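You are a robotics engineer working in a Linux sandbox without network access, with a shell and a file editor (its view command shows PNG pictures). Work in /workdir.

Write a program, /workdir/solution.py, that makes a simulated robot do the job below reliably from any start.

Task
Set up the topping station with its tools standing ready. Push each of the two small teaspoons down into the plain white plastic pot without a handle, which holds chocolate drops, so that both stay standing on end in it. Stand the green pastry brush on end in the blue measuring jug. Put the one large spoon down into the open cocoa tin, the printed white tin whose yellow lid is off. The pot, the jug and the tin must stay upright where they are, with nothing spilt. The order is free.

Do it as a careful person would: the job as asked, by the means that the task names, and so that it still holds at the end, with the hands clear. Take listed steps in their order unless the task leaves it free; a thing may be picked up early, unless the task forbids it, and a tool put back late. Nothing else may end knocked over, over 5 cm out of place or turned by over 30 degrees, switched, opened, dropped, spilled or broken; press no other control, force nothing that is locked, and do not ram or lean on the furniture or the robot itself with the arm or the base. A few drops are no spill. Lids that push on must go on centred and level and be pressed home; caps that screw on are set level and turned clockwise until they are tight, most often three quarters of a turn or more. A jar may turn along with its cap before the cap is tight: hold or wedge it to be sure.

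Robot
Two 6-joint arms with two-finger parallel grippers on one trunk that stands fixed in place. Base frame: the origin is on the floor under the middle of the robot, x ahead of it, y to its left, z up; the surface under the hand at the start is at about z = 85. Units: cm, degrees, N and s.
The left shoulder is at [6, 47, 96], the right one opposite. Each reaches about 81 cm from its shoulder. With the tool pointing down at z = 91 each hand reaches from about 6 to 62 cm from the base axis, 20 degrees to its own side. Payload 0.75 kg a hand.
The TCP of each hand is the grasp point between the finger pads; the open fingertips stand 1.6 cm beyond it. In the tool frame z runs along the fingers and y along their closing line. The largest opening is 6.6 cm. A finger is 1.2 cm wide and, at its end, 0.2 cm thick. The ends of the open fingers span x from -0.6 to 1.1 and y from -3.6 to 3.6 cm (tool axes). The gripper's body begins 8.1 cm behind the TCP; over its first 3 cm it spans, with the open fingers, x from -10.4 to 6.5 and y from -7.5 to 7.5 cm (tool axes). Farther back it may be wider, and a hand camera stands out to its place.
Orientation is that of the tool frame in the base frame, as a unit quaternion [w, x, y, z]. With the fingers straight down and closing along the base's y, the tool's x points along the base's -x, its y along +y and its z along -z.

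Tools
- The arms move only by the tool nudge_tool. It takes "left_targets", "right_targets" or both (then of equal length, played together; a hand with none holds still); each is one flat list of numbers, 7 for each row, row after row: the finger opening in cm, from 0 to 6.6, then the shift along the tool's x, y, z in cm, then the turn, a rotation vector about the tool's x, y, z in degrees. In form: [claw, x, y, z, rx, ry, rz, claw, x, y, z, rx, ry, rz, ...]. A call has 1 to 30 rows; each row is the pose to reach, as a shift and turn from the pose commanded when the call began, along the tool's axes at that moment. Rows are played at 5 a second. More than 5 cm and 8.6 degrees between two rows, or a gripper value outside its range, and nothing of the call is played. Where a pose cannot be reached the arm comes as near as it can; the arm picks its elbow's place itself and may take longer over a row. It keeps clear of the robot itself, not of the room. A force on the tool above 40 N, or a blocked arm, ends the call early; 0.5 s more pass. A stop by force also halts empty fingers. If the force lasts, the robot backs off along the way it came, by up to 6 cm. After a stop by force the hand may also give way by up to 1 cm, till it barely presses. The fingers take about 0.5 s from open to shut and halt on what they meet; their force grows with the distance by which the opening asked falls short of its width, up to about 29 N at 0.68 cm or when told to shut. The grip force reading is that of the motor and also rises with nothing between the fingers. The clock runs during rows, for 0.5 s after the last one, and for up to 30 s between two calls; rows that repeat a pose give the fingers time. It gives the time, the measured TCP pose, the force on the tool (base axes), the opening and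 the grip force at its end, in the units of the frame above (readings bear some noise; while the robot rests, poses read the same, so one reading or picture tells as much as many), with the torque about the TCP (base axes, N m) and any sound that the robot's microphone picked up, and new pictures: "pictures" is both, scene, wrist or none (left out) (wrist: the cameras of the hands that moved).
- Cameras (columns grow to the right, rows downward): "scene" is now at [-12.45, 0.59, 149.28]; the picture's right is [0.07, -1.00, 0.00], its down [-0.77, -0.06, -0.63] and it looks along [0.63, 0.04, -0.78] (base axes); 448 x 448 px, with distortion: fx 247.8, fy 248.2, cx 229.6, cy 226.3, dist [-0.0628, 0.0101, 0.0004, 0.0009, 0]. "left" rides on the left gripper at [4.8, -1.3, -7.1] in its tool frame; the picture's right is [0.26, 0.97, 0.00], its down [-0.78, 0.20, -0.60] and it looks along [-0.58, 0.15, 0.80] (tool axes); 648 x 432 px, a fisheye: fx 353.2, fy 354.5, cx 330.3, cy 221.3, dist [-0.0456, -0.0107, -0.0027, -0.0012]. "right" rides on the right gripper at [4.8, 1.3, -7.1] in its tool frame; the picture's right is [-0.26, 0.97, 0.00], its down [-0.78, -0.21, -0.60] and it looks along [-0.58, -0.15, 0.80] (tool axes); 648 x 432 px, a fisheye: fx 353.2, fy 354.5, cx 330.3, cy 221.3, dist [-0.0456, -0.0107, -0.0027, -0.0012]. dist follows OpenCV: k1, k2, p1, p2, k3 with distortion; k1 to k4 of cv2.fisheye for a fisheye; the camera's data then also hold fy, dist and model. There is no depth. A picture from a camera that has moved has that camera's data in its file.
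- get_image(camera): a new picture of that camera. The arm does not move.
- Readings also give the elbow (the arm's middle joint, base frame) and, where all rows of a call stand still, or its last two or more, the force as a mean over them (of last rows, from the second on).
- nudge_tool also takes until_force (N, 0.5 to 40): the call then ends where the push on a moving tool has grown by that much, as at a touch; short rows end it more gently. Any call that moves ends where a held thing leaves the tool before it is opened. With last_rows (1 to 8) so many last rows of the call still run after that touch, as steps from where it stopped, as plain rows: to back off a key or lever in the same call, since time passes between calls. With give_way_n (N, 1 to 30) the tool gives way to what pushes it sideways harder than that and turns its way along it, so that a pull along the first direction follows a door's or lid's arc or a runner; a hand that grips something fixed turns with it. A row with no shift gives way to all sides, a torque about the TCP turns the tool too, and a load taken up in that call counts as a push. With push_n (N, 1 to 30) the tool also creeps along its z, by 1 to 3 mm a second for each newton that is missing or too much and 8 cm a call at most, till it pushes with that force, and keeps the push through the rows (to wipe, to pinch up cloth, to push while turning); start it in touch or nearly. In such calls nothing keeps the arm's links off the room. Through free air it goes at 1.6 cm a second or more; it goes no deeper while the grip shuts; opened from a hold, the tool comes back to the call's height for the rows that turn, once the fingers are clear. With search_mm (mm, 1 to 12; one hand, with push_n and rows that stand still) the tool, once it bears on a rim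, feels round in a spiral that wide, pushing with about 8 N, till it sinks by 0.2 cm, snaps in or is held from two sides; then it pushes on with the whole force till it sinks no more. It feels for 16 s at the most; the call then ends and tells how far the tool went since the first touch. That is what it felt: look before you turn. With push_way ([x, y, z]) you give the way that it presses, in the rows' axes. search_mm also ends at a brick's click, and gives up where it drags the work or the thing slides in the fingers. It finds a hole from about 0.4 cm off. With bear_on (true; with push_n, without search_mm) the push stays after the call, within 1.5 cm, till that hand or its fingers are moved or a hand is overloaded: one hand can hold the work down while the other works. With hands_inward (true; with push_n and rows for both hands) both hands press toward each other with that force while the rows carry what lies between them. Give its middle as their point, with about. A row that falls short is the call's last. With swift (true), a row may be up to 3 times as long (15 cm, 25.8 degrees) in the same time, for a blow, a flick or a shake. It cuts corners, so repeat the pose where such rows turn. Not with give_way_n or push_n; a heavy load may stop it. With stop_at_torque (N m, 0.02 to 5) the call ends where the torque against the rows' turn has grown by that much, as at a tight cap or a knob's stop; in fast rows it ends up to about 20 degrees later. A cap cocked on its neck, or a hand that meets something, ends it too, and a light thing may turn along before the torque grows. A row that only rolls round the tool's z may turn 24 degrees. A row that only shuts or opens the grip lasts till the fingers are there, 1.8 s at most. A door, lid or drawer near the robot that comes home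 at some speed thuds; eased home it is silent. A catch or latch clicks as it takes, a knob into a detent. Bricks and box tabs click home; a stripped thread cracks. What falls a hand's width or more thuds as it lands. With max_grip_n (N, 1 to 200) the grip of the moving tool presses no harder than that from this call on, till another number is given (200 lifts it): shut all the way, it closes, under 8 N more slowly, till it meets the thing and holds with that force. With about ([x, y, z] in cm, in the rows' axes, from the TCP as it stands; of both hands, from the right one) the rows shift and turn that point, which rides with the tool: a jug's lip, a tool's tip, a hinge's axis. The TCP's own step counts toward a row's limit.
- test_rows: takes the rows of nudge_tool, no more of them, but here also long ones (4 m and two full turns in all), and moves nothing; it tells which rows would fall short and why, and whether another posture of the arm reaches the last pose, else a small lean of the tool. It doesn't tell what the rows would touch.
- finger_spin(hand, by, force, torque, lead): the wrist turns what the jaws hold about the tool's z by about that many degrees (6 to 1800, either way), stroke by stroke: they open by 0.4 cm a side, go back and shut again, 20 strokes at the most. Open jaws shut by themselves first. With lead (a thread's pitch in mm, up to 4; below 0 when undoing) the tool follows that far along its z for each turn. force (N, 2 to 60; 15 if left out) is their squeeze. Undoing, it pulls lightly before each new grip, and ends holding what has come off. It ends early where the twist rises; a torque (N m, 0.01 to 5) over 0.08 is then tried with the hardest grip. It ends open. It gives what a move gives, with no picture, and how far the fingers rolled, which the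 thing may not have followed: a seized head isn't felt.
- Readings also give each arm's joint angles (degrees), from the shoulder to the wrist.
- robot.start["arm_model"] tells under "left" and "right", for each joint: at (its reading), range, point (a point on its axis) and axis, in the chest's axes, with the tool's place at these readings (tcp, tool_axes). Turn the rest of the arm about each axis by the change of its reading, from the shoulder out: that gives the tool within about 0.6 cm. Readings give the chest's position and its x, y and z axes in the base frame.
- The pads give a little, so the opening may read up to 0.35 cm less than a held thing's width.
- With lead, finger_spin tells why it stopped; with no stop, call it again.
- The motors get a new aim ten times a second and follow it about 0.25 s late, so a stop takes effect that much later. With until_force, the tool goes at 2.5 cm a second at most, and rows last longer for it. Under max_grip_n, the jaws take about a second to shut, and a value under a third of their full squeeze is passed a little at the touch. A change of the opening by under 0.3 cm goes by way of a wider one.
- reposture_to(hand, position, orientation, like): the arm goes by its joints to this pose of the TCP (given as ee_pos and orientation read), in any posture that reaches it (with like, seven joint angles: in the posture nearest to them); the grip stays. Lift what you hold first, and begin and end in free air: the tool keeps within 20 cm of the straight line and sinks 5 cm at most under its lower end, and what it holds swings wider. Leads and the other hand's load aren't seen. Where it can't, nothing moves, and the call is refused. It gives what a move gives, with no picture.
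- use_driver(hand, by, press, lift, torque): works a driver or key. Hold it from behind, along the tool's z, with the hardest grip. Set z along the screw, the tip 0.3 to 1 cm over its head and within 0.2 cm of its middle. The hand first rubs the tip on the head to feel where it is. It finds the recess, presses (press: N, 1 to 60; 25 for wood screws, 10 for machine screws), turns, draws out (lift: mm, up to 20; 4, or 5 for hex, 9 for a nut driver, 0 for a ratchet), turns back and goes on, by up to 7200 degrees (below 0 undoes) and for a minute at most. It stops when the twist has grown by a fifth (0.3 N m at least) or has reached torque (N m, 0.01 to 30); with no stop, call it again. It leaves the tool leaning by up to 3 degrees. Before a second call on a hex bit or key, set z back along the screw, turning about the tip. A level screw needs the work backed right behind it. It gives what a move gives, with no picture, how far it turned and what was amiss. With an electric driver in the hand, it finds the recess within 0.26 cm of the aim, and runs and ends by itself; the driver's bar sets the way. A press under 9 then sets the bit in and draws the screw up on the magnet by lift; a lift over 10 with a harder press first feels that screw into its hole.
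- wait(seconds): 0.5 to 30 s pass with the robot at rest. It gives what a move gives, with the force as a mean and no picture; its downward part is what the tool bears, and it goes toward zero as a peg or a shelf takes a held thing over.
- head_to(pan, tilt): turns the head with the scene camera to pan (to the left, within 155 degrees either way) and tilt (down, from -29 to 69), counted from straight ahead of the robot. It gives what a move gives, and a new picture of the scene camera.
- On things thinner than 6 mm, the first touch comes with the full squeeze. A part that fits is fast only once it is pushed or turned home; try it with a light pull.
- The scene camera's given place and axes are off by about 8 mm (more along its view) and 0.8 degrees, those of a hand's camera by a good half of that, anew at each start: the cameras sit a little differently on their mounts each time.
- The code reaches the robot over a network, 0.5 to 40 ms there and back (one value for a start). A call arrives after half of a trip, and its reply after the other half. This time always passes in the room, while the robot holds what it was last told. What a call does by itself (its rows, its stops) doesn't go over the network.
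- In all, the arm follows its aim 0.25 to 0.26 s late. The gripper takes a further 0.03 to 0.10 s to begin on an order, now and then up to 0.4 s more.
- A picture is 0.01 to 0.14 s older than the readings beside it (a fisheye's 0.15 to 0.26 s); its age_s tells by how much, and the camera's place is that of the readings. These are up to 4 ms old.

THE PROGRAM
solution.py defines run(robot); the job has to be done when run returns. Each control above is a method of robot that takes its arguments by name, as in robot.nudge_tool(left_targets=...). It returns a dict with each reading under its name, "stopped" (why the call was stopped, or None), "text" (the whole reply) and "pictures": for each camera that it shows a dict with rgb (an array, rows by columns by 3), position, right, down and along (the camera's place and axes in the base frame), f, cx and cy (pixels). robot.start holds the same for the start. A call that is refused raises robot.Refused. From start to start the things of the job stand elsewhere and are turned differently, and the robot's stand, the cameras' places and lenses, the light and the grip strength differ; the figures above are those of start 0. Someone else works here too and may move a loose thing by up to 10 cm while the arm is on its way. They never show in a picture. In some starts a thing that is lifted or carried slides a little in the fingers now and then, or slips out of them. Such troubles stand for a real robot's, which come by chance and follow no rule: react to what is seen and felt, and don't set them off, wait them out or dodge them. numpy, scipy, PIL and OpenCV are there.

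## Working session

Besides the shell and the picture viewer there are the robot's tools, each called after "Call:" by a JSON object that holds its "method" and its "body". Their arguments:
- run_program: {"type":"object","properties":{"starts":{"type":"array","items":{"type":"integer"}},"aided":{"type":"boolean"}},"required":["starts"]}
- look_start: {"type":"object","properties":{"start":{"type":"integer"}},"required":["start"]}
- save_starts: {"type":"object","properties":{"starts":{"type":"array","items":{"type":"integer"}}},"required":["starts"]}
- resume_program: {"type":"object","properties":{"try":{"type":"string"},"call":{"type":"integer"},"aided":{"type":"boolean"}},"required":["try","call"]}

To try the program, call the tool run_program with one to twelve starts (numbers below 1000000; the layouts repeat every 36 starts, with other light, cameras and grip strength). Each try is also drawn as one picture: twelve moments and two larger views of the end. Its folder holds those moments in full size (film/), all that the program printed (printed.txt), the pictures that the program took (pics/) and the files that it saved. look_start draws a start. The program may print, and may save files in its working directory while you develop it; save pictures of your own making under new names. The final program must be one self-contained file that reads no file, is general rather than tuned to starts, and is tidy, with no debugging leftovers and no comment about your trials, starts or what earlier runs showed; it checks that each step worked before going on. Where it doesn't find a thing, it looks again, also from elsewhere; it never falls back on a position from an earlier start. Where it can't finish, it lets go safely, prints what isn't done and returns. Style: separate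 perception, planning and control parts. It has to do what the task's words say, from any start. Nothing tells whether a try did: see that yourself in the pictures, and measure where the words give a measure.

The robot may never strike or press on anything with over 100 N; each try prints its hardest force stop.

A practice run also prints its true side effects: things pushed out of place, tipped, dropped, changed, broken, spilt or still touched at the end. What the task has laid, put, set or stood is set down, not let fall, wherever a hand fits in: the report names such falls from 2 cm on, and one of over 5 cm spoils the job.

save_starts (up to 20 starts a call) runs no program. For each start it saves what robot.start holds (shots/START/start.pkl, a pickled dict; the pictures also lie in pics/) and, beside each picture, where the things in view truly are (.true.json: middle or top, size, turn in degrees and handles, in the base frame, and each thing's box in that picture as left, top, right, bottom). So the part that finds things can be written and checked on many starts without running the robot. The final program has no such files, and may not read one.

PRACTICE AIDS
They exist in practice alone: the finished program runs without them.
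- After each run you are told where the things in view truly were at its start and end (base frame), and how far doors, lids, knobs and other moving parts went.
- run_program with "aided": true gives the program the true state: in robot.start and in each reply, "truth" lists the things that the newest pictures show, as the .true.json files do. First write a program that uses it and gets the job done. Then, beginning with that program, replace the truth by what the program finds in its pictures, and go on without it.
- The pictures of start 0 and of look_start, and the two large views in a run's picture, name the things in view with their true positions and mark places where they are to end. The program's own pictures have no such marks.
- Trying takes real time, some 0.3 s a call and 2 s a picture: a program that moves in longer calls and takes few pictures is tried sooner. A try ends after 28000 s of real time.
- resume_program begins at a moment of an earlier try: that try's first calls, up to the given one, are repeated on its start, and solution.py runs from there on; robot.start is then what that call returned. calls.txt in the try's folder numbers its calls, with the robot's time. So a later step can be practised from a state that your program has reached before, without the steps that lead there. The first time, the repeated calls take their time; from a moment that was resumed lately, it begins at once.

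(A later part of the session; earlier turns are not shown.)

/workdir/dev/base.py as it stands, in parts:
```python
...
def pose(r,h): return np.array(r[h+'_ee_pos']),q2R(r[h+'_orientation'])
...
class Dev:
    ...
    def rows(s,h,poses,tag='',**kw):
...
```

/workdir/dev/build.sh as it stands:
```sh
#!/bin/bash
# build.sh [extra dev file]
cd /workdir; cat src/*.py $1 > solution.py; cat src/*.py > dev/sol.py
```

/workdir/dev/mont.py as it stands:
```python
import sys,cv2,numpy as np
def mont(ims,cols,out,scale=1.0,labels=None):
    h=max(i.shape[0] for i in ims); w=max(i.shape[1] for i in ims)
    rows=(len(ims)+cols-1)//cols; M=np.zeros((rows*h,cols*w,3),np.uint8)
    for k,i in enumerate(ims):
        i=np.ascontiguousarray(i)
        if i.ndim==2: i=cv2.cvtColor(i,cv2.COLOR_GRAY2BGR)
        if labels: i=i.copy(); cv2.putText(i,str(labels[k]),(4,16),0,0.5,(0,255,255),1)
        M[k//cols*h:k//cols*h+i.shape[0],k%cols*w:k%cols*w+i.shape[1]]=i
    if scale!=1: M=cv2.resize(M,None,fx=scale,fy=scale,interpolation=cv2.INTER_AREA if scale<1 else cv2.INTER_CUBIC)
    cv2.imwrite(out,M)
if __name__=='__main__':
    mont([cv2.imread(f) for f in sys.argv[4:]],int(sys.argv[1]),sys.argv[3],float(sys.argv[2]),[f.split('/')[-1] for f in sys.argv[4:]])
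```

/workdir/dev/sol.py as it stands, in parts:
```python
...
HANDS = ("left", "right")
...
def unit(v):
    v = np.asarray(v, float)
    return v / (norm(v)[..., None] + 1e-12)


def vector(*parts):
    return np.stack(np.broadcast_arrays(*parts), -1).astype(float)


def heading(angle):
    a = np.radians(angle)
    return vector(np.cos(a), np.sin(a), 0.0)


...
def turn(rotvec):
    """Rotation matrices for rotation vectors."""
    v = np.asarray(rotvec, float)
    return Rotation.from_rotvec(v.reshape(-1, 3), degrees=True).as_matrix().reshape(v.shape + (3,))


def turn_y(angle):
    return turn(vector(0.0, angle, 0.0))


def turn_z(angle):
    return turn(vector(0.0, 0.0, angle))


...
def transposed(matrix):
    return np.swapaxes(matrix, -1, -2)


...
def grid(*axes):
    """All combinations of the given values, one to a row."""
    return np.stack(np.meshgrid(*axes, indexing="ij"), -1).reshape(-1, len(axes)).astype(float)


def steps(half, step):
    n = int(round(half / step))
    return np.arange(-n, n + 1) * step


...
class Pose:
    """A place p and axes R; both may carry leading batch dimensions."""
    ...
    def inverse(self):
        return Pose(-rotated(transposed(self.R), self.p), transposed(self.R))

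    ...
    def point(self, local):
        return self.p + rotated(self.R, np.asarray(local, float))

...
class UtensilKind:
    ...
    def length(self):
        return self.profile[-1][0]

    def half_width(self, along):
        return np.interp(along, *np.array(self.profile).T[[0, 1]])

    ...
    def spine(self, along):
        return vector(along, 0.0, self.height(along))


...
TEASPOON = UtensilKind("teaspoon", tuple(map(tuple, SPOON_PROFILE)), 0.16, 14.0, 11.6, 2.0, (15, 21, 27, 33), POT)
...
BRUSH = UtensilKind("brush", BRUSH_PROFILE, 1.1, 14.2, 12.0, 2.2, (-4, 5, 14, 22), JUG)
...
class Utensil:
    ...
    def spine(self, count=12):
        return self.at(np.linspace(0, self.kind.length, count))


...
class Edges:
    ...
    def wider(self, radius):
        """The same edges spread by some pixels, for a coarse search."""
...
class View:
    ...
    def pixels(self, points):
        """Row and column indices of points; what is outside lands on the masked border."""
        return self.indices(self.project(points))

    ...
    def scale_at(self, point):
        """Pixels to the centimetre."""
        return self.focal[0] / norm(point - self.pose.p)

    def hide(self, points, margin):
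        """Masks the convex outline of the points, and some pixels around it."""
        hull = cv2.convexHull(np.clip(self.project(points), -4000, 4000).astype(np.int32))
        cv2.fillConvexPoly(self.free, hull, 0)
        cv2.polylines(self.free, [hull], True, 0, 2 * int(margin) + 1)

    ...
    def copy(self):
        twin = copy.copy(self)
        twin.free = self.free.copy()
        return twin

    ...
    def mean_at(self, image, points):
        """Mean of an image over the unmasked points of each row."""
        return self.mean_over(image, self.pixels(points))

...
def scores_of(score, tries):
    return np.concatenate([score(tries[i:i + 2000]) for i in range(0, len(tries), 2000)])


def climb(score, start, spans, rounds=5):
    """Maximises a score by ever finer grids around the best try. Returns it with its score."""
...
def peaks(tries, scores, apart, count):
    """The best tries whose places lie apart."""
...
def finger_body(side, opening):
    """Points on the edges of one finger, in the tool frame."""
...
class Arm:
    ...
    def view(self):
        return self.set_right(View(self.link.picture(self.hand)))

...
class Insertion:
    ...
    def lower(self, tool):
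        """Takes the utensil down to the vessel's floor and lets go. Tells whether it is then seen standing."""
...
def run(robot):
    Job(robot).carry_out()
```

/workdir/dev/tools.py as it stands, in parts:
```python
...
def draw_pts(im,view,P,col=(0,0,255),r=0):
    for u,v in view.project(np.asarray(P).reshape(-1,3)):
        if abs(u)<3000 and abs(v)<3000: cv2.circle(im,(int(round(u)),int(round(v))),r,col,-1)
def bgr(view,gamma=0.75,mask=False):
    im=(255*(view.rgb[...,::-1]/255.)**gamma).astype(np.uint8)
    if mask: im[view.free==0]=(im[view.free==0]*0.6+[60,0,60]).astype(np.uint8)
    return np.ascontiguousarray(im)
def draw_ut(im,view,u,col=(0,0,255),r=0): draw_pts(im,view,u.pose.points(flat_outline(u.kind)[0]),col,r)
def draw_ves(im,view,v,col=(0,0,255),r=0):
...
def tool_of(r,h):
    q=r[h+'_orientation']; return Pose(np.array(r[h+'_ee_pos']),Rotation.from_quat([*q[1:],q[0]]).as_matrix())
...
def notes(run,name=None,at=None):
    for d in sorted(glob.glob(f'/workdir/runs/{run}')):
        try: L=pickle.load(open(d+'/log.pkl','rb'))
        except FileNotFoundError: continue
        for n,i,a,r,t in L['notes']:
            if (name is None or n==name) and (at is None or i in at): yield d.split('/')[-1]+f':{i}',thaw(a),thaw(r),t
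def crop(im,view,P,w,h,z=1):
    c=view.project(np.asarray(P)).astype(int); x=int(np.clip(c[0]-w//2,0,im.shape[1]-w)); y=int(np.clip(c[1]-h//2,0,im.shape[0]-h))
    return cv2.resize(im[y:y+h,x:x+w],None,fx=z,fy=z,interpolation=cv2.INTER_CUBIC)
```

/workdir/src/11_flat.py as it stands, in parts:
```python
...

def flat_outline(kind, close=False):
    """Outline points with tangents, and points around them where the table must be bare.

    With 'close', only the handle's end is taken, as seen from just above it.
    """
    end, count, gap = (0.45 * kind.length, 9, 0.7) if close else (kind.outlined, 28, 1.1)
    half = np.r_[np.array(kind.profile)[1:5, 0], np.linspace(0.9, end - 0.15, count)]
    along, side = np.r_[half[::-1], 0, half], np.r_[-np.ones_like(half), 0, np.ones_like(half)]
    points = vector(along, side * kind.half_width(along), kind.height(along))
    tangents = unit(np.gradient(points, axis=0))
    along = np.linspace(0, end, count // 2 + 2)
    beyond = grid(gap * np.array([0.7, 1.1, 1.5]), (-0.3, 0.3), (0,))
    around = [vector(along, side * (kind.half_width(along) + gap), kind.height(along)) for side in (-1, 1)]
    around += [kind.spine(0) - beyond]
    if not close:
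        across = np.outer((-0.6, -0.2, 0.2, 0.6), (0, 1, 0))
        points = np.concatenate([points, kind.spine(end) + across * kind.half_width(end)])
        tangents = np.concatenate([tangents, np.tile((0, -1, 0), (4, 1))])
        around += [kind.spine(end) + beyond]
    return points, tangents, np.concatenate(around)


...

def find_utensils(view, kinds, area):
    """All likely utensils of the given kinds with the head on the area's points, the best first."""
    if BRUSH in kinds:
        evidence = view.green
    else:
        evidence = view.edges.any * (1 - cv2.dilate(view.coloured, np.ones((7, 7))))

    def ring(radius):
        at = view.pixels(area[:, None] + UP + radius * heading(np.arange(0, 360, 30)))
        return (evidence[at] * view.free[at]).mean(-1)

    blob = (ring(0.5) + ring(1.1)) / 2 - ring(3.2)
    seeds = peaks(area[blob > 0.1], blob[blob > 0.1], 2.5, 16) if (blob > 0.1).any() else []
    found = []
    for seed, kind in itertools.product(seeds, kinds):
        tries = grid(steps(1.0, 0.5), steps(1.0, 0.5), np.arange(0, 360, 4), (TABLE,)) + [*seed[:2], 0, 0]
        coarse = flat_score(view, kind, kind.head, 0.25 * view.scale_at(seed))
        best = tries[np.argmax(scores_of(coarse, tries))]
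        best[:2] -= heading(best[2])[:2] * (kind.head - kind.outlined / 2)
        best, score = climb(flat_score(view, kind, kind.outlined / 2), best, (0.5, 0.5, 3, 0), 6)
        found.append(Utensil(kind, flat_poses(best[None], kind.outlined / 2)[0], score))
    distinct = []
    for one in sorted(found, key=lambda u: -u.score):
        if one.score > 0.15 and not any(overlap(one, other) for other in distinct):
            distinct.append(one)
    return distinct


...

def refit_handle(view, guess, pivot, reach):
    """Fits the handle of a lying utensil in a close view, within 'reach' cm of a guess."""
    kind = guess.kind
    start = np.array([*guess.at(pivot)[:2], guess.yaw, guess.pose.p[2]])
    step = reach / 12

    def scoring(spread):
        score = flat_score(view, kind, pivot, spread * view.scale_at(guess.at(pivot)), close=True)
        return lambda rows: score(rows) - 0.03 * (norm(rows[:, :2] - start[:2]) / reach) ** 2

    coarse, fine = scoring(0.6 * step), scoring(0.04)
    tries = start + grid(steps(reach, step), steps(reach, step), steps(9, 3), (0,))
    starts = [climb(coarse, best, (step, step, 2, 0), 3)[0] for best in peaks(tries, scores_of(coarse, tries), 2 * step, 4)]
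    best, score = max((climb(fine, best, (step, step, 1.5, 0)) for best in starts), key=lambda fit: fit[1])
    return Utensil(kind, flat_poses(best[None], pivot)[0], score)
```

View /workdir/dev/m.png

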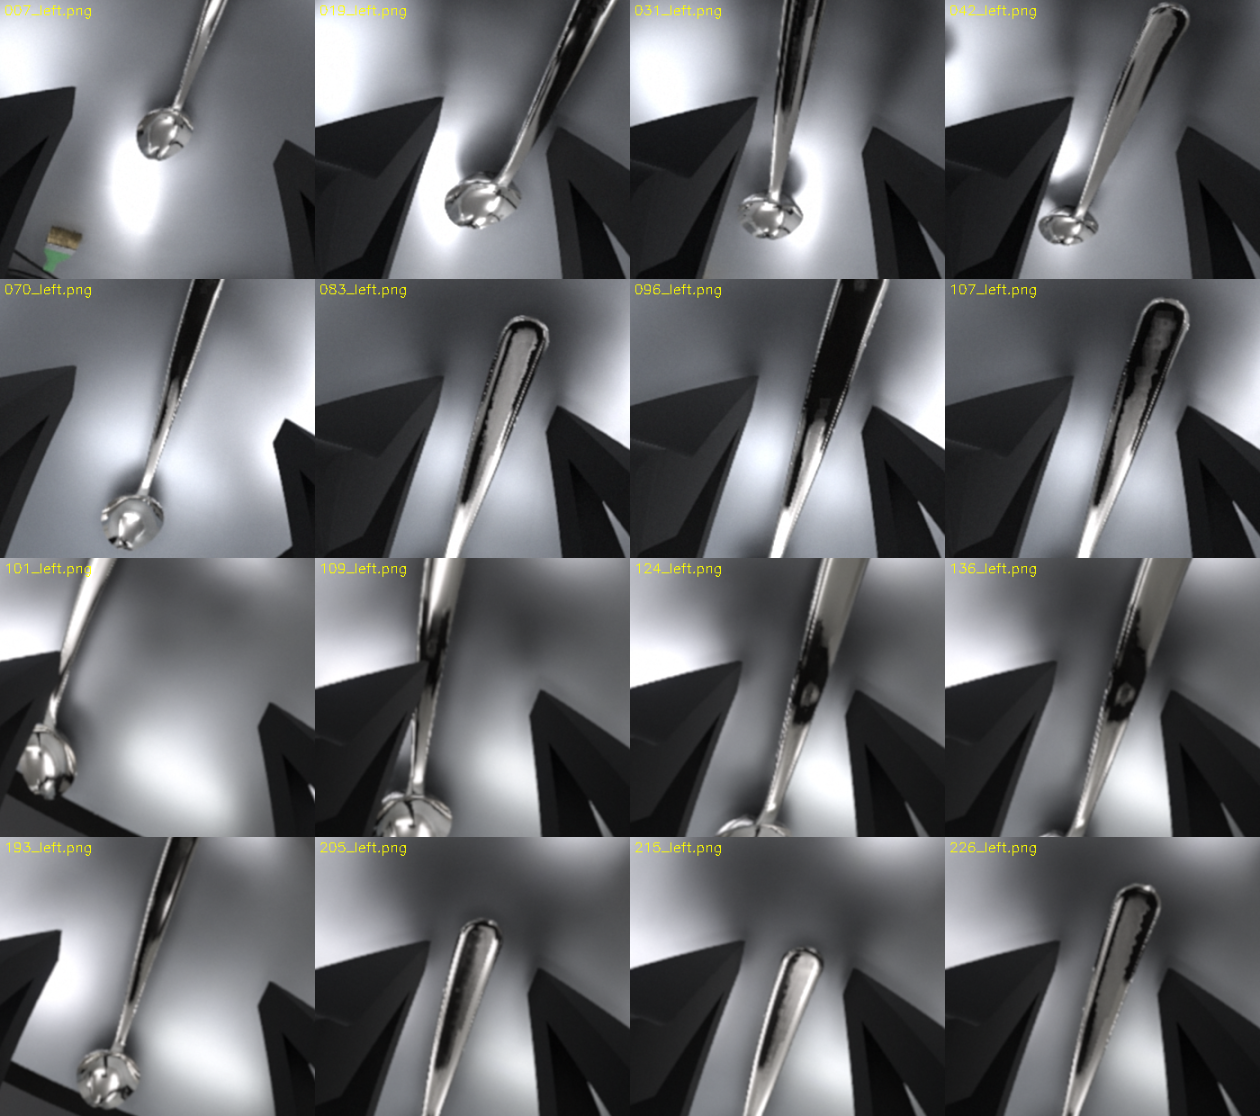

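```bash
cd /workdir; python3 - <<'E'
p='src/11_flat.py'; s=open(p).read()
old=s[s.index('def flat_outline'):s.index('def find_utensils')]
new='''def flat_outline(kind, gap):
    """Outline points with tangents, and points 'gap' cm around them where the table must be bare."""
    end = kind.outlined
    half = np.r_[np.array(kind.profile)[1:5, 0], np.linspace(0.9, end - 0.15, 28)]
    along, side = np.r_[half[::-1], 0, half], np.r_[-np.ones_like(half), 0, np.ones_like(half)]
    points = vector(along, side * kind.half_width(along), kind.height(along))
    across = np.outer((-0.6, -0.2, 0.2, 0.6), (0, 1, 0))
    tangents = np.concatenate([unit(np.gradient(points, axis=0)), np.tile((0, -1, 0), (4, 1))])
    points = np.concatenate([points, kind.spine(end) + across * kind.half_width(end)])
    along = np.linspace(0, end, 16)
    beyond = grid(gap * np.array([0.7, 1.1, 1.5]), (-0.3, 0.3), (0,))
    around = [vector(along, side * (kind.half_width(along) + gap), kind.height(along)) for side in (-1, 1)]
    return points, tangents, np.concatenate([*around, kind.spine(0) - beyond, kind.spine(end) + beyond])


def flat_poses(tries, pivot):
    """Poses from rows of x, y, yaw and height, which place the point 'pivot' cm from the handle's end."""
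    R = turn_z(tries[:, 2])
    return Pose(vector(tries[:, 0], tries[:, 1], tries[:, 3]) - pivot * R[:, :, 0], R)


def flat_score(view, kind, spread=0.0, gap=1.1, least_seen=0.7):
    """Scores poses of a lying utensil by the edges along its outline and the calm around it."""
    edges = (view.green_edges if kind is BRUSH else view.edges).wider(spread)
    points, tangents, around = flat_outline(kind, gap)
    middle = points[::4] * [1, 0, 1]

    def score(poses):
        outline, ways = poses.points(points), tangents @ transposed(poses.R)
        facing = np.sign(np.sum((ways @ turn_z(-90)) * (view.pose.p - outline), -1))
        outline[..., 2] -= 0.45 * kind.thickness * facing
        support, seen = view.support(edges, outline, ways)
        if kind is not BRUSH:
            support -= 0.6 * view.mean_at(view.coloured, poses.points(middle))
        return support - view.mean_at(edges.any, poses.points(around)) - 2 * np.maximum(least_seen - seen, 0)
    return score


'''
s=s.replace(old,new)
s=s.replace('''        coarse = flat_score(view, kind, kind.head, 0.25 * view.scale_at(seed))
        best = tries[np.argmax(scores_of(coarse, tries))]
        best[:2] -= heading(best[2])[:2] * (kind.head - kind.outlined / 2)
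        best, score = climb(flat_score(view, kind, kind.outlined / 2), best, (0.5, 0.5, 3, 0), 6)
''','''        coarse, fine = flat_score(view, kind, 0.25 * view.scale_at(seed)), flat_score(view, kind)
        best = tries[np.argmax(scores_of(lambda rows: coarse(flat_poses(rows, kind.head)), tries))]
        best[:2] -= heading(best[2])[:2] * (kind.head - kind.outlined / 2)
        best, score = climb(lambda rows: fine(flat_poses(rows, kind.outlined / 2)), best, (0.5, 0.5, 3, 0), 6)
''')
old=s[s.index('def refit_handle'):]
new='''def refit_close(view, guess, pivot, reach, depth_doubt):
    """Fits a lying utensil in a close view, within 'reach' cm of a guess at the point 'pivot' of its length.

    The hand's true angles differ from the read ones, so the table may seem to slope and lie higher or lower.
    """
    kind = guess.kind
    at = guess.pose @ Pose(vector(pivot, 0, 0), np.eye(3))
    doubts = np.array([reach, reach, 10, depth_doubt, 4])

    def poses(rows):
        along, across, yaw, height, slope = rows.T
        R = turn_z(yaw) @ turn_y(slope)
        return at @ Pose(vector(along, across, height) - pivot * R[..., 0], R)

    def scoring(spread):
        score = flat_score(view, kind, spread * view.scale_at(guess.middle), 0.7, 0.35)
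        return lambda rows: score(poses(rows)) - 0.015 * np.sum((rows / doubts) ** 2, -1)

    def best_near(score, start, *axes):
        tries = start + grid(*axes)
        return tries[np.argmax(scores_of(score, tries))]

    coarse, fine = scoring(0.16), scoring(0.04)
    tries = grid(steps(reach, 0.5), steps(reach, 0.25), steps(9, 2.25), (0,), (-4, 0, 4))
    fits = []
    for best in peaks(tries, scores_of(coarse, tries), 0.8, 3):
        best = climb(coarse, best, (0.3, 0.15, 1.2, 0, 0), 3)[0]
        best = best_near(coarse, best * [1, 1, 1, 0, 0], steps(2.4, 0.3), (0,), (0,), steps(2, 1) * depth_doubt, steps(8, 1))
        fits.append(climb(fine, best, (0.25, 0.12, 1, 0.6 * depth_doubt, 1), 7))
    best, score = max(fits, key=lambda fit: fit[1])
    return Utensil(kind, poses(best * [1, 1, 1, 0, 0]), score), best
'''
s=s.replace(old,new)
open(p,'w').write(s)
E
dev/build.sh; cd dev; sed -i 's/flat_outline(u.kind)\[0\]/flat_outline(u.kind,1)[0]/' tools.py; cat > t2.py <<'E'
from tools import *
from multiprocessing import Pool
N=list(notes('010_*','refit_handle'))
def f(j):
    tag,a,r,t=N[j]; v,g,p,reach=a; t0=time.time()
    u,b=refit_close(v,g,p,3.6 if reach>2 else 2.6,0.4 if reach>2 else 0.15); dt=time.time()-t0
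    side=np.sign(v.pose.R[:,2]@g.pose.R[:,0])
    b2=b*np.nan
    if side>0:
        v2=v.copy(); v2.hide(r.pose.points(grid((-2,1.2),(-2,2),(0.2,))),1)
        u2,b2=refit_close(v2,g,p,3.6 if reach>2 else 2.6,0.4 if reach>2 else 0.15)
    return tag,g.kind.name,reach,side,r.score,u.score,b,r.pose.inverse().point(u.pose.p),b2-b,dt,v.free[v.pixels(r.at(-0.3))]
R=Pool(2).map(f,range(len(N)))
pickle.dump(R,open('/tmp/rc.pkl','wb'))
for k in('teaspoon','spoon','brush'):
  for hov in(1,0):
    for side in(1,-1):
        X=[x for x in R if x[1]==k and (x[2]>2)==hov and x[3]==side]
        if not X: continue
        B=np.array([x[6] for x in X]); D=np.array([x[7] for x in X if x[10]]); M=np.array([x[8] for x in X if x[10]])
        print(k,'hover' if hov else 'touch','side',-side,len(X),'score',np.percentile([x[5] for x in X],[10,50]),'z',B[:,3].mean().round(2),B[:,3].std().round(2),'slope',B[:,4].mean().round(1),B[:,4].std().round(1),'vs old',np.median(D[:,0]).round(2) if len(D) else 0,np.percentile(abs(D[:,0]),[50,90]) if len(D) else 0,'masked',np.percentile(M[:,0],[10,50,90]) if len(D) and side>0 else '')
print(np.mean([x[9] for x in R]))
E
OMP_NUM_THREADS=1 OPENBLAS_NUM_THREADS=1 python3 t2.py
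```

```text
Still running in the background as job /tmp/bash_jobs.1000/35b06384caf8 (pid 3470).
```

```bash
J=/tmp/bash_jobs.1000/35b06384caf8; cat $J/rc $J/stdout $J/stderr; ps aux | grep t2.py | head; free -g
```

```text
agent     3610  0.0  0.0   4320  2640 ?        S    01:02   0:00 grep t2.py
               total        used        free      shared  buff/cache   available
Mem:               3           3           0           0           0           0
Swap:              0           0           0cat: /tmp/bash_jobs.1000/35b06384caf8/rc: No such file or directory
```

```bash
kill -- -$(cat /tmp/bash_jobs.1000/35b06384caf8/pid); sleep 1; pkill -f t2.py; cd /workdir/dev
cat >> tools.py <<'E'
def _job(a):
    d,name,f,every=a; out=[]
    for j,x in enumerate(notes(d,name)):
        if j%every==0:
            r=f(*x)
            if r is not None: out.append(r)
    return out
def pmap(f,run,name,every=1):
    from multiprocessing import Pool
    ds=[d.split('/')[-1] for r in run.split() for d in sorted(glob.glob(f'/workdir/runs/{r}'))]
    cv2.setNumThreads(1)
    with Pool(2,maxtasksperchild=1) as p: return [x for o in p.map(_job,[(d,name,f,every) for d in ds],1) for x in o]
E
python3 - <<'E'
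s=open('t2.py').read()
s=s.replace("from multiprocessing import Pool\nN=list(notes('010_*','refit_handle'))\ndef f(j):\n    tag,a,r,t=N[j]; ","def f(tag,a,r,t):\n    ").replace("R=Pool(2).map(f,range(len(N)))","R=pmap(f,'010_*','refit_handle')")
open('t2.py','w').write(s)
E
export OMP_NUM_THREADS=1 OPENBLAS_NUM_THREADS=1; time timeout 500 python3 t2.py
```

```text
teaspoon hover side -1 6 score [0.53 0.56] z -0.1 0.17 slope 1.9 3.6 vs old -0.18 [0.18 0.19] masked [-1.39 -1.02 -0.66]
teaspoon hover side 1 13 score [0.69 0.75] z 0.01 0.14 slope -0.6 2.2 vs old 0.01 [0.09 0.28] masked 
teaspoon touch side -1 10 score [0.34 0.48] z -0.06 0.04 slope 1.9 2.4 vs old -0.15 [0.18 0.62] masked [-1.66 -1.19 -0.67]
teaspoon touch side 1 19 score [0.65 0.76] z -0.02 0.06 slope -0.5 1.4 vs old -0.03 [0.09 0.45] masked 
spoon hover side -1 14 score [0.52 0.64] z -0.07 0.21 slope 0.7 3.1 vs old 0.01 [0.1  1.41] masked [-0.44  0.08  0.21]
spoon hover side 1 15 score [0.62 0.69] z 0.03 0.16 slope -0.2 1.8 vs old -0.01 [0.07 0.68] masked 
spoon touch side -1 30 score [0.36 0.6 ] z -0.04 0.05 slope 0.6 3.4 vs old 0.03 [0.19 3.49] masked [-1.33 -0.8   0.  ]
spoon touch side 1 24 score [0.71 0.74] z -0.02 0.05 slope 0.3 1.5 vs old 0.04 [0.09 0.26] masked 
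brush hover side -1 2 score [0.57 0.61] z -0.35 0.15 slope 0.1 2.9 vs old 0.18 [0.18 0.18] masked [0.54 0.54 0.54]
brush hover side 1 5 score [0.68 0.7 ] z 0.01 0.26 slope 0.4 1.3 vs old 0.05 [0.08 0.33] masked 
brush touch side -1 5 score [0.41 0.42] z -0.12 0.1 slope 0.1 3.7 vs old 1.1 [1.1 1.1] masked [-0.46 -0.46 -0.46]
brush touch side 1 8 score [0.35 0.49] z -0.06 0.05 slope -0.8 3.1 vs old -0.69 [1.29 2.1 ] masked 
0.8030436038970947
real	1m24.449s
user	2m24.940s
sys	0m2.410s
```

```bash
cd /workdir/dev; cat > t3.py <<'E'
from tools import *
R=pickle.load(open('/tmp/rc.pkl','rb'))
want={}
for k,side,n in (('teaspoon',1,4),('spoon',1,3),('brush',1,2),('brush',-1,3)):
    X=[x for x in R if x[1]==k and x[3]==side and x[2]<2]
    for x in X[::max(1,len(X)//n)][:n]: want[x[0]]=x
ims=[];labs=[]
for tag,a,r,t in notes('010_*','refit_handle'):
    if tag not in want: continue
    v,g,p,reach=a; b=want[tag][6]
    Rm=turn_z(b[2])@turn_y(b[4]); pose=g.pose@Pose(vector(p,0,0),np.eye(3))@Pose(vector(b[0],b[1],b[3])-p*Rm[:,0],Rm)
    im=bgr(v); draw_pts(im,v,pose.points(flat_outline(g.kind,1)[0]),(0,0,255),1)
    ims.append(im[0:330,170:490]); labs.append(f'{tag[9:]} {want[tag][5]:.2f} sl{b[4]:.0f}')
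mont(ims,4,'m.png',labels=labs)
E
rm -f m.png; timeout 200 python3 t3.py
```

```text
(no output)
```

View /workdir/dev/m.png

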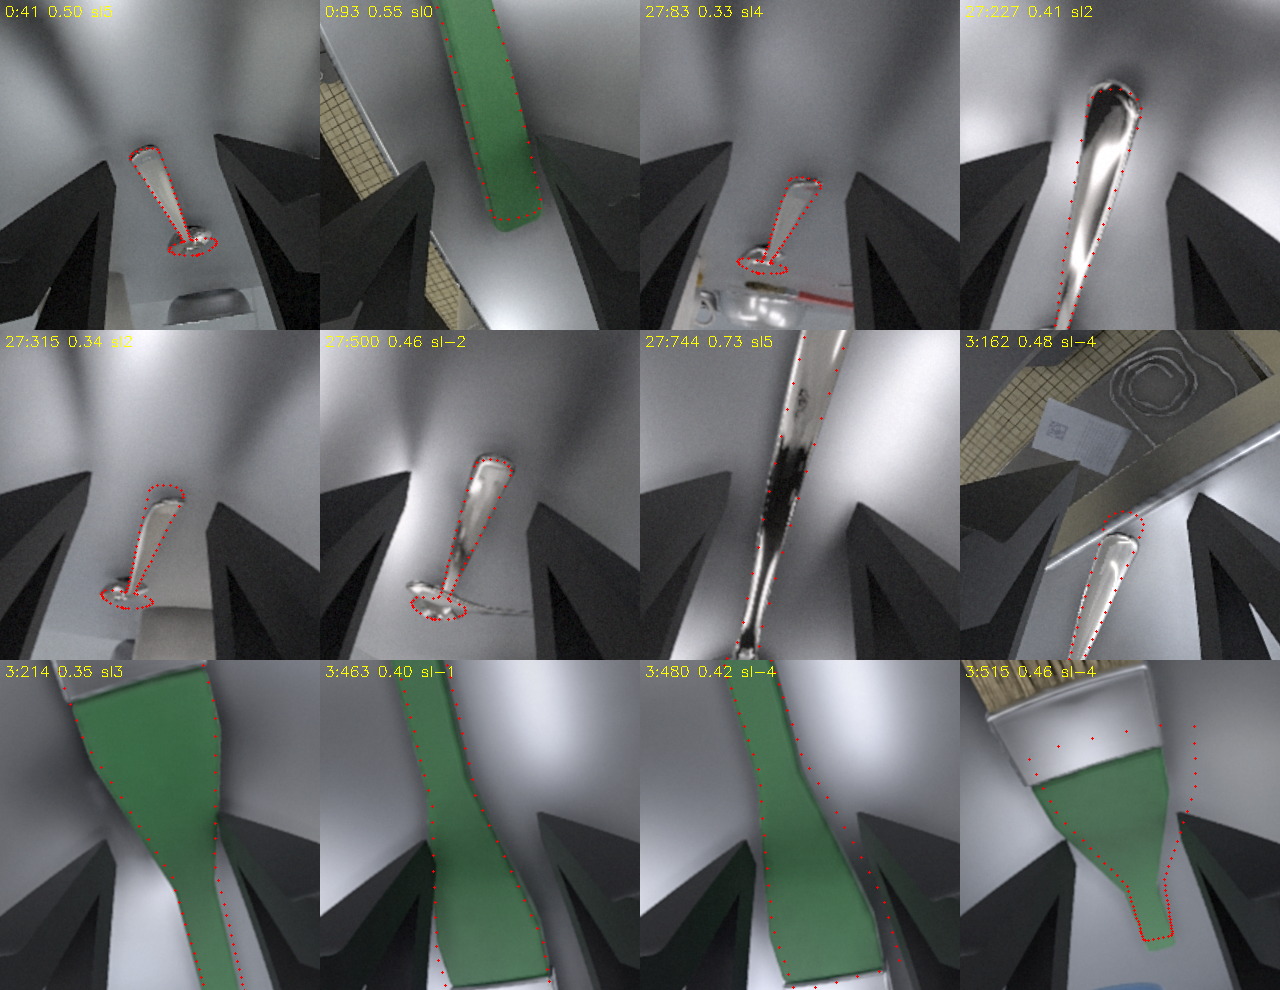

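```bash
cd /workdir; python3 - <<'E'
p='src/11_flat.py'; s=open(p).read()
old=s[s.index('def flat_outline'):s.index('def flat_poses')]
new='''def flat_outline(kind, close):
    """Outline points with tangents, and points around them where the table must be bare.

    For a close view, more of them lie near the handle's end.
    """
    end, gap = kind.outlined, 0.7 if close else 1.1
    cap = np.linspace(0, 1, 9 if close else 5)[1:] ** 2 * kind.half_width(0.9)
    half = np.r_[cap, 0.9 + (end - 1.05) * np.linspace(0, 1, 28) ** (1.5 if close else 1)]
    along, side = np.r_[half[::-1], 0, half], np.r_[-np.ones_like(half), 0, np.ones_like(half)]
    points = vector(along, side * kind.half_width(along), kind.height(along))
    across = np.outer((-0.6, -0.2, 0.2, 0.6), (0, 1, 0))
    tangents = np.concatenate([unit(np.gradient(points, axis=0)), np.tile((0, -1, 0), (4, 1))])
    points = np.concatenate([points, kind.spine(end) + across * kind.half_width(end)])
    along = np.linspace(0, end, 16)
    beyond = grid(gap * np.array([0.7, 1.1, 1.5]), (-0.3, 0.3), (0,))
    around = [vector(along, side * (kind.half_width(along) + gap), kind.height(along)) for side in (-1, 1)]
    return points, tangents, np.concatenate([*around, kind.spine(0) - beyond, kind.spine(end) + beyond])


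'''
s=s.replace(old,new)
old=s[s.index('def flat_score'):s.index('def find_utensils')]
new='''def flat_score(view, kind, spread=0.0, close=False):
    """Scores poses of a lying utensil by the edges along its outline and the calm around it."""
    edges = (view.green_edges if kind is BRUSH else view.edges).wider(spread)
    points, tangents, around = flat_outline(kind, close)
    middle = points[::4] * [1, 0, 1]
    belly = 0.3 * kind.half_width(kind.head) * (points[:, 0] > 0.69 * kind.length) * (kind is not BRUSH)

    def score(poses):
        outline, ways = poses.points(points), tangents @ transposed(poses.R)
        facing = np.sum((ways @ turn_z(-90)) * unit(view.pose.p - outline), -1)
        outline[..., 2] -= 0.45 * kind.thickness * np.sign(facing) + belly * np.maximum(facing, 0) ** 2
        support, seen = view.support(edges, outline, ways)
        if kind is not BRUSH:
            support -= 0.6 * view.mean_at(view.coloured, poses.points(middle))
        return support - view.mean_at(edges.any, poses.points(around)) - 2 * np.maximum((0.3 if close else 0.7) - seen, 0)
    return score


'''
s=s.replace(old,new)
s=s.replace("flat_score(view, kind, spread * view.scale_at(guess.middle), 0.7, 0.35)","flat_score(view, kind, spread * view.scale_at(guess.middle), close=True)")
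s=s.replace("depth_doubt, 4])","depth_doubt, 4, 4])").replace("yaw, height, slope = rows.T\n        R = turn_z(yaw) @ turn_y(slope)","yaw, height, slope, roll = rows.T\n        R = turn(vector(roll, slope, 0)) @ turn_z(yaw)")
s=s.replace("(0,), (-4, 0, 4))","(0,), (-4, 0, 4), (0,))").replace("(0.3, 0.15, 1.2, 0, 0), 3)","(0.3, 0.15, 1.2, 0, 0, 0), 3)").replace("[1, 1, 1, 0, 0]","[1, 1, 1, 0, 0, 0]").replace("steps(8, 1))","steps(8, 1), (0,))").replace("0.6 * depth_doubt, 1), 7)","0.6 * depth_doubt, 1, 3), 7)")
open(p,'w').write(s)
E
dev/build.sh; cd dev; python3 -c "
from tools import *
print(flat_outline(TEASPOON,True)[0][28:46].T, flat_outline(BRUSH,True)[0][28:46].T)"; export OMP_NUM_THREADS=1 OPENBLAS_NUM_THREADS=1; time timeout 500 python3 t2.py; sed -i 's/Rm=turn_z(b\[2\])@turn_y(b\[4\])/Rm=turn(vector(b[5],b[4],0))@turn_z(b[2])/' t3.py; rm -f m.png; timeout 200 python3 t3.py
```

```text
[[ 0.44  0.34  0.25  0.17  0.11  0.06  0.03  0.01  0.    0.01  0.03  0.06  0.11  0.17  0.25  0.34  0.44  0.9 ]
 [-0.45 -0.43 -0.4  -0.34 -0.28 -0.21 -0.15 -0.04  0.    0.04  0.15  0.21  0.28  0.34  0.4   0.43  0.45  0.44]
 [ 0.15  0.15  0.15  0.15  0.15  0.15  0.15  0.15  0.15  0.15  0.15  0.15  0.15  0.15  0.15  0.15  0.15  0.2 ]] [[ 0.79  0.61  0.45  0.31  0.2   0.11  0.05  0.01  0.    0.01  0.05  0.11  0.2   0.31  0.45  0.61  0.79  0.9 ]
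 [-0.79 -0.8  -0.8  -0.76 -0.73 -0.66 -0.56 -0.32  0.    0.32  0.56  0.66  0.73  0.76  0.8   0.8   0.79  0.79]
 [ 0.55  0.55  0.55  0.55  0.55  0.55  0.55  0.55  0.55  0.55  0.55  0.55  0.55  0.55  0.55  0.55  0.55  0.55]]
teaspoon hover side -1 6 score [0.52 0.6 ] z -0.03 0.15 slope 1.9 3.7 vs old -0.04 [0.22 0.25] masked [-1.11 -0.8  -0.49]
teaspoon hover side 1 13 score [0.71 0.75] z -0.04 0.18 slope -0.2 1.2 vs old -0.0 [0.06 0.26] masked 
teaspoon touch side -1 10 score [0.37 0.52] z -0.04 0.05 slope 2.1 2.5 vs old -0.15 [0.15 0.2 ] masked [-1.62 -1.31 -0.15]
teaspoon touch side 1 19 score [0.65 0.78] z -0.02 0.06 slope 0.2 1.6 vs old 0.0 [0.08 0.35] masked 
spoon hover side -1 14 score [0.55 0.65] z -0.05 0.19 slope 1.0 2.4 vs old -0.03 [0.06 0.08] masked [-2.07 -0.79  0.47]
spoon hover side 1 15 score [0.62 0.71] z 0.05 0.22 slope 0.2 1.8 vs old 0.03 [0.12 0.5 ] masked 
spoon touch side -1 30 score [0.42 0.65] z -0.03 0.07 slope 0.6 3.3 vs old 0.08 [0.14 4.18] masked [-1.66 -0.84  0.24]
spoon touch side 1 24 score [0.71 0.75] z -0.01 0.05 slope 0.0 1.4 vs old 0.03 [0.07 0.32] masked 
brush hover side -1 2 score [0.6  0.65] z -0.22 0.19 slope 0.3 1.7 vs old 0.07 [0.07 0.07] masked [0.6 0.6 0.6]
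brush hover side 1 5 score [0.69 0.7 ] z 0.02 0.22 slope 0.7 1.4 vs old 0.08 [0.14 0.34] masked 
brush touch side -1 5 score [0.4  0.43] z -0.13 0.03 slope -1.3 3.8 vs old 0.32 [0.32 0.32] masked [0.29 0.29 0.29]
brush touch side 1 8 score [0.44 0.54] z -0.07 0.05 slope -1.1 3.0 vs old -0.46 [1.11 2.06] masked 
1.3524670648259043
real	2m21.554s
user	4m1.984s
sys	0m2.718s
```

View /workdir/dev/m.png

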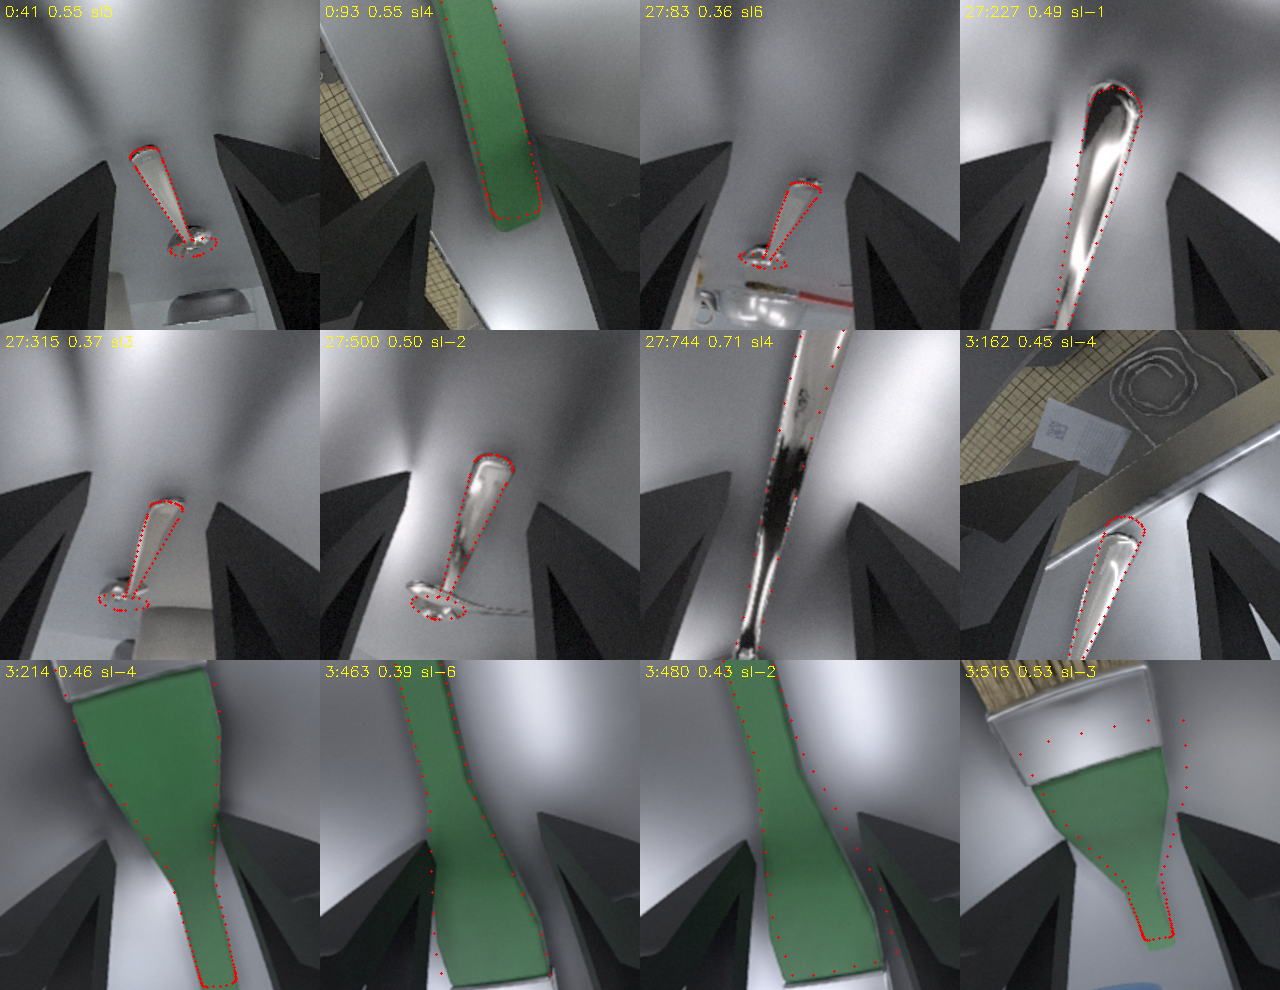

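```bash
cd /workdir; python3 - <<'E'
p='src/11_flat.py'; s=open(p).read()
s=s.replace('''    belly = 0.3 * kind.half_width(kind.head) * (points[:, 0] > 0.69 * kind.length) * (kind is not BRUSH)
''','')
s=s.replace('''        facing = np.sum((ways @ turn_z(-90)) * unit(view.pose.p - outline), -1)
        outline[..., 2] -= 0.45 * kind.thickness * np.sign(facing) + belly * np.maximum(facing, 0) ** 2
''','''        facing = np.sign(np.sum((ways @ turn_z(-90)) * (view.pose.p - outline), -1))
        outline[..., 2] -= 0.45 * kind.thickness * facing
''')
old=s[s.index('def refit_close'):]
new='''def refit_close(view, guess, pivot, reach, lengthwise):
    """Fits a lying utensil in a close view, within 'reach' cm across a guess and 'lengthwise' cm along it.

    The hand's true angles differ from the read ones, so the table may seem to slope about the point 'pivot'.
    """
    kind = guess.kind
    origin = guess.pose @ Pose(vector(pivot, 0, 0), np.eye(3))

    def poses(rows):
        along, across, yaw, slope = rows.T
        R = turn_z(yaw) @ turn_y(slope)
        return origin @ Pose(vector(along * (lengthwise > 0), across, 0) - pivot * R[..., 0], R)

    def scoring(spread):
        score = flat_score(view, kind, spread * view.scale_at(guess.middle), close=True)
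        return lambda rows: score(poses(rows)) - 0.015 * np.sum((rows / [reach, reach, 10, 4]) ** 2, -1)

    coarse, fine = scoring(0.16), scoring(0.04)
    tries = grid(steps(lengthwise, 0.45), steps(reach, 0.25), steps(9, 2.25), (-3, 0, 3))
    starts = [climb(coarse, best, (0.3, 0.15, 1.2, 2), 4)[0] for best in peaks(tries, scores_of(coarse, tries), 0.6, 5)]
    best, score = max((climb(fine, best, (0.25, 0.12, 1, 1.2), 6) for best in starts), key=lambda fit: fit[1])
    return Utensil(kind, poses(best * [1, 1, 1, 0]), score)
'''
s=s.replace(old,new)
open(p,'w').write(s)
E
dev/build.sh; cd dev; cat > t4.py <<'E'
from tools import *
ims=[];labs=[]
sel=sys.argv[1].split(',')
for run in sorted({s.split(':')[0] for s in sel}):
    L=pickle.load(open(f'/workdir/runs/010_start{run}/log.pkl','rb'))['log']
    for tag,a,r,t in notes(f'010_start{run}','fit_held'):
        if tag[9:] not in sel: continue
        pairs,g=a; i=int(tag.split(':')[1]); rd=L[i][2]
        h=min(HANDS,key=lambda h:rd[h+'_opening']); T=tool_of(rd,h)
        for v,b in pairs:
            sc=v.scale_at(g.middle); w=int(26*sc); z=320/w
            im=bgr(v,0.6); d=np.abs(cv2.GaussianBlur(v.light-b.light,(0,0),v.blur*0.7)).mean(-1); dm=cv2.cvtColor(np.clip(d*600,0,255).astype(np.uint8),cv2.COLOR_GRAY2BGR)
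            for s in(-1,1): draw_pts(dm,v,T.point(finger_body(s,rd[h+'_opening']))[:24],(0,255,0))
            draw_pts(dm,v,g.spine(30),(0,0,255))
            for x in(im,dm): ims.append(crop(x,v,g.at(5),min(w,430),min(w,430),320/min(w,430))); labs.append(tag[9:])
mont(ims,4,'m.png',labels=labs)
E
timeout 100 python3 - <<'E'
from tools import *
print([ (tag[9:],a[1].kind.name[0]) for tag,a,r,t in notes('010_*','fit_held')])
E
rm -f m.png; timeout 200 python3 t4.py 3:285,3:354,35:32,0:188
```

```text
[('0:101', 'b'), ('0:104', 'b'), ('0:107', 'b'), ('0:110', 'b'), ('0:113', 'b'), ('0:173', 't'), ('0:176', 't'), ('0:180', 't'), ('0:183', 't'), ('0:188', 't'), ('0:248', 't'), ('0:251', 't'), ('0:254', 't'), ('27:33', 't'), ('27:36', 't'), ('27:44', 't'), ('27:101', 't'), ('27:110', 't'), ('27:114', 't'), ('27:183', 's'), ('27:186', 's'), ('27:189', 's'), ('27:192', 's'), ('27:195', 's'), ('27:236', 's'), ('27:270', 'b'), ('27:273', 'b'), ('27:333', 't'), ('27:336', 't'), ('27:339', 't'), ('27:342', 't'), ('27:345', 't'), ('27:384', 't'), ('27:387', 't'), ('27:391', 't'), ('27:394', 't'), ('27:397', 't'), ('27:435', 's'), ('27:508', 't'), ('27:511', 't'), ('27:516', 't'), ('27:520', 't'), ('27:523', 't'), ('27:573', 's'), ('27:576', 's'), ('27:580', 's'), ('27:583', 's'), ('27:586', 's'), ('27:682', 's'), ('27:686', 's'), ('27:782', 's'), ('27:864', 's'), ('27:868', 's'), ('27:871', 's'), ('27:874', 's'), ('27:877', 's'), ('27:928', 's'), ('27:931', 's'), ('27:984', 's'), ('27:1025', 's'), ('27:1028', 's'), ('27:1031', 's'), ('3:285', 't'), ('3:288', 't'), ('3:291', 't'), ('3:354', 't'), ('3:359', 't'), ('3:362', 't'), ('3:410', 's'), ('3:654', 'b'), ('3:657', 'b'), ('3:781', 's'), ('35:29', 't'), ('35:32', 't'), ('35:82', 't'), ('35:86', 't'), ('35:91', 't'), ('35:94', 't'),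 ('35:98', 't'), ('35:143', 't'), ('35:236', 'b'), ('35:240', 'b'), ('35:243', 'b')]Traceback (most recent call last):
  File "/workdir/dev/t4.py", line 9, in <module>
    h=min(HANDS,key=lambda h:rd[h+'_opening']); T=tool_of(rd,h)
  File "/workdir/dev/t4.py", line 9, in <lambda>
    h=min(HANDS,key=lambda h:rd[h+'_opening']); T=tool_of(rd,h)
                             ~~^^^^^^^^^^^^^^
KeyError: 'left_opening'
```

View /workdir/dev/m.png

```text
The path /workdir/dev/m.png does not exist. Please provide a valid path.
```

```bash
cd /workdir/dev; cat >> tools.py <<'E'
def readings(L,i):
    rd={}
    for n,k,r in L[max(0,i-12):i+1]: rd.update(r)
    return rd
E
sed -i 's/rd=L\[i\]\[2\]/rd=readings(L,i)/' t4.py; rm -f m.png; timeout 200 python3 t4.py 3:285,3:354,35:32,0:188
```

```text
(no output)
```

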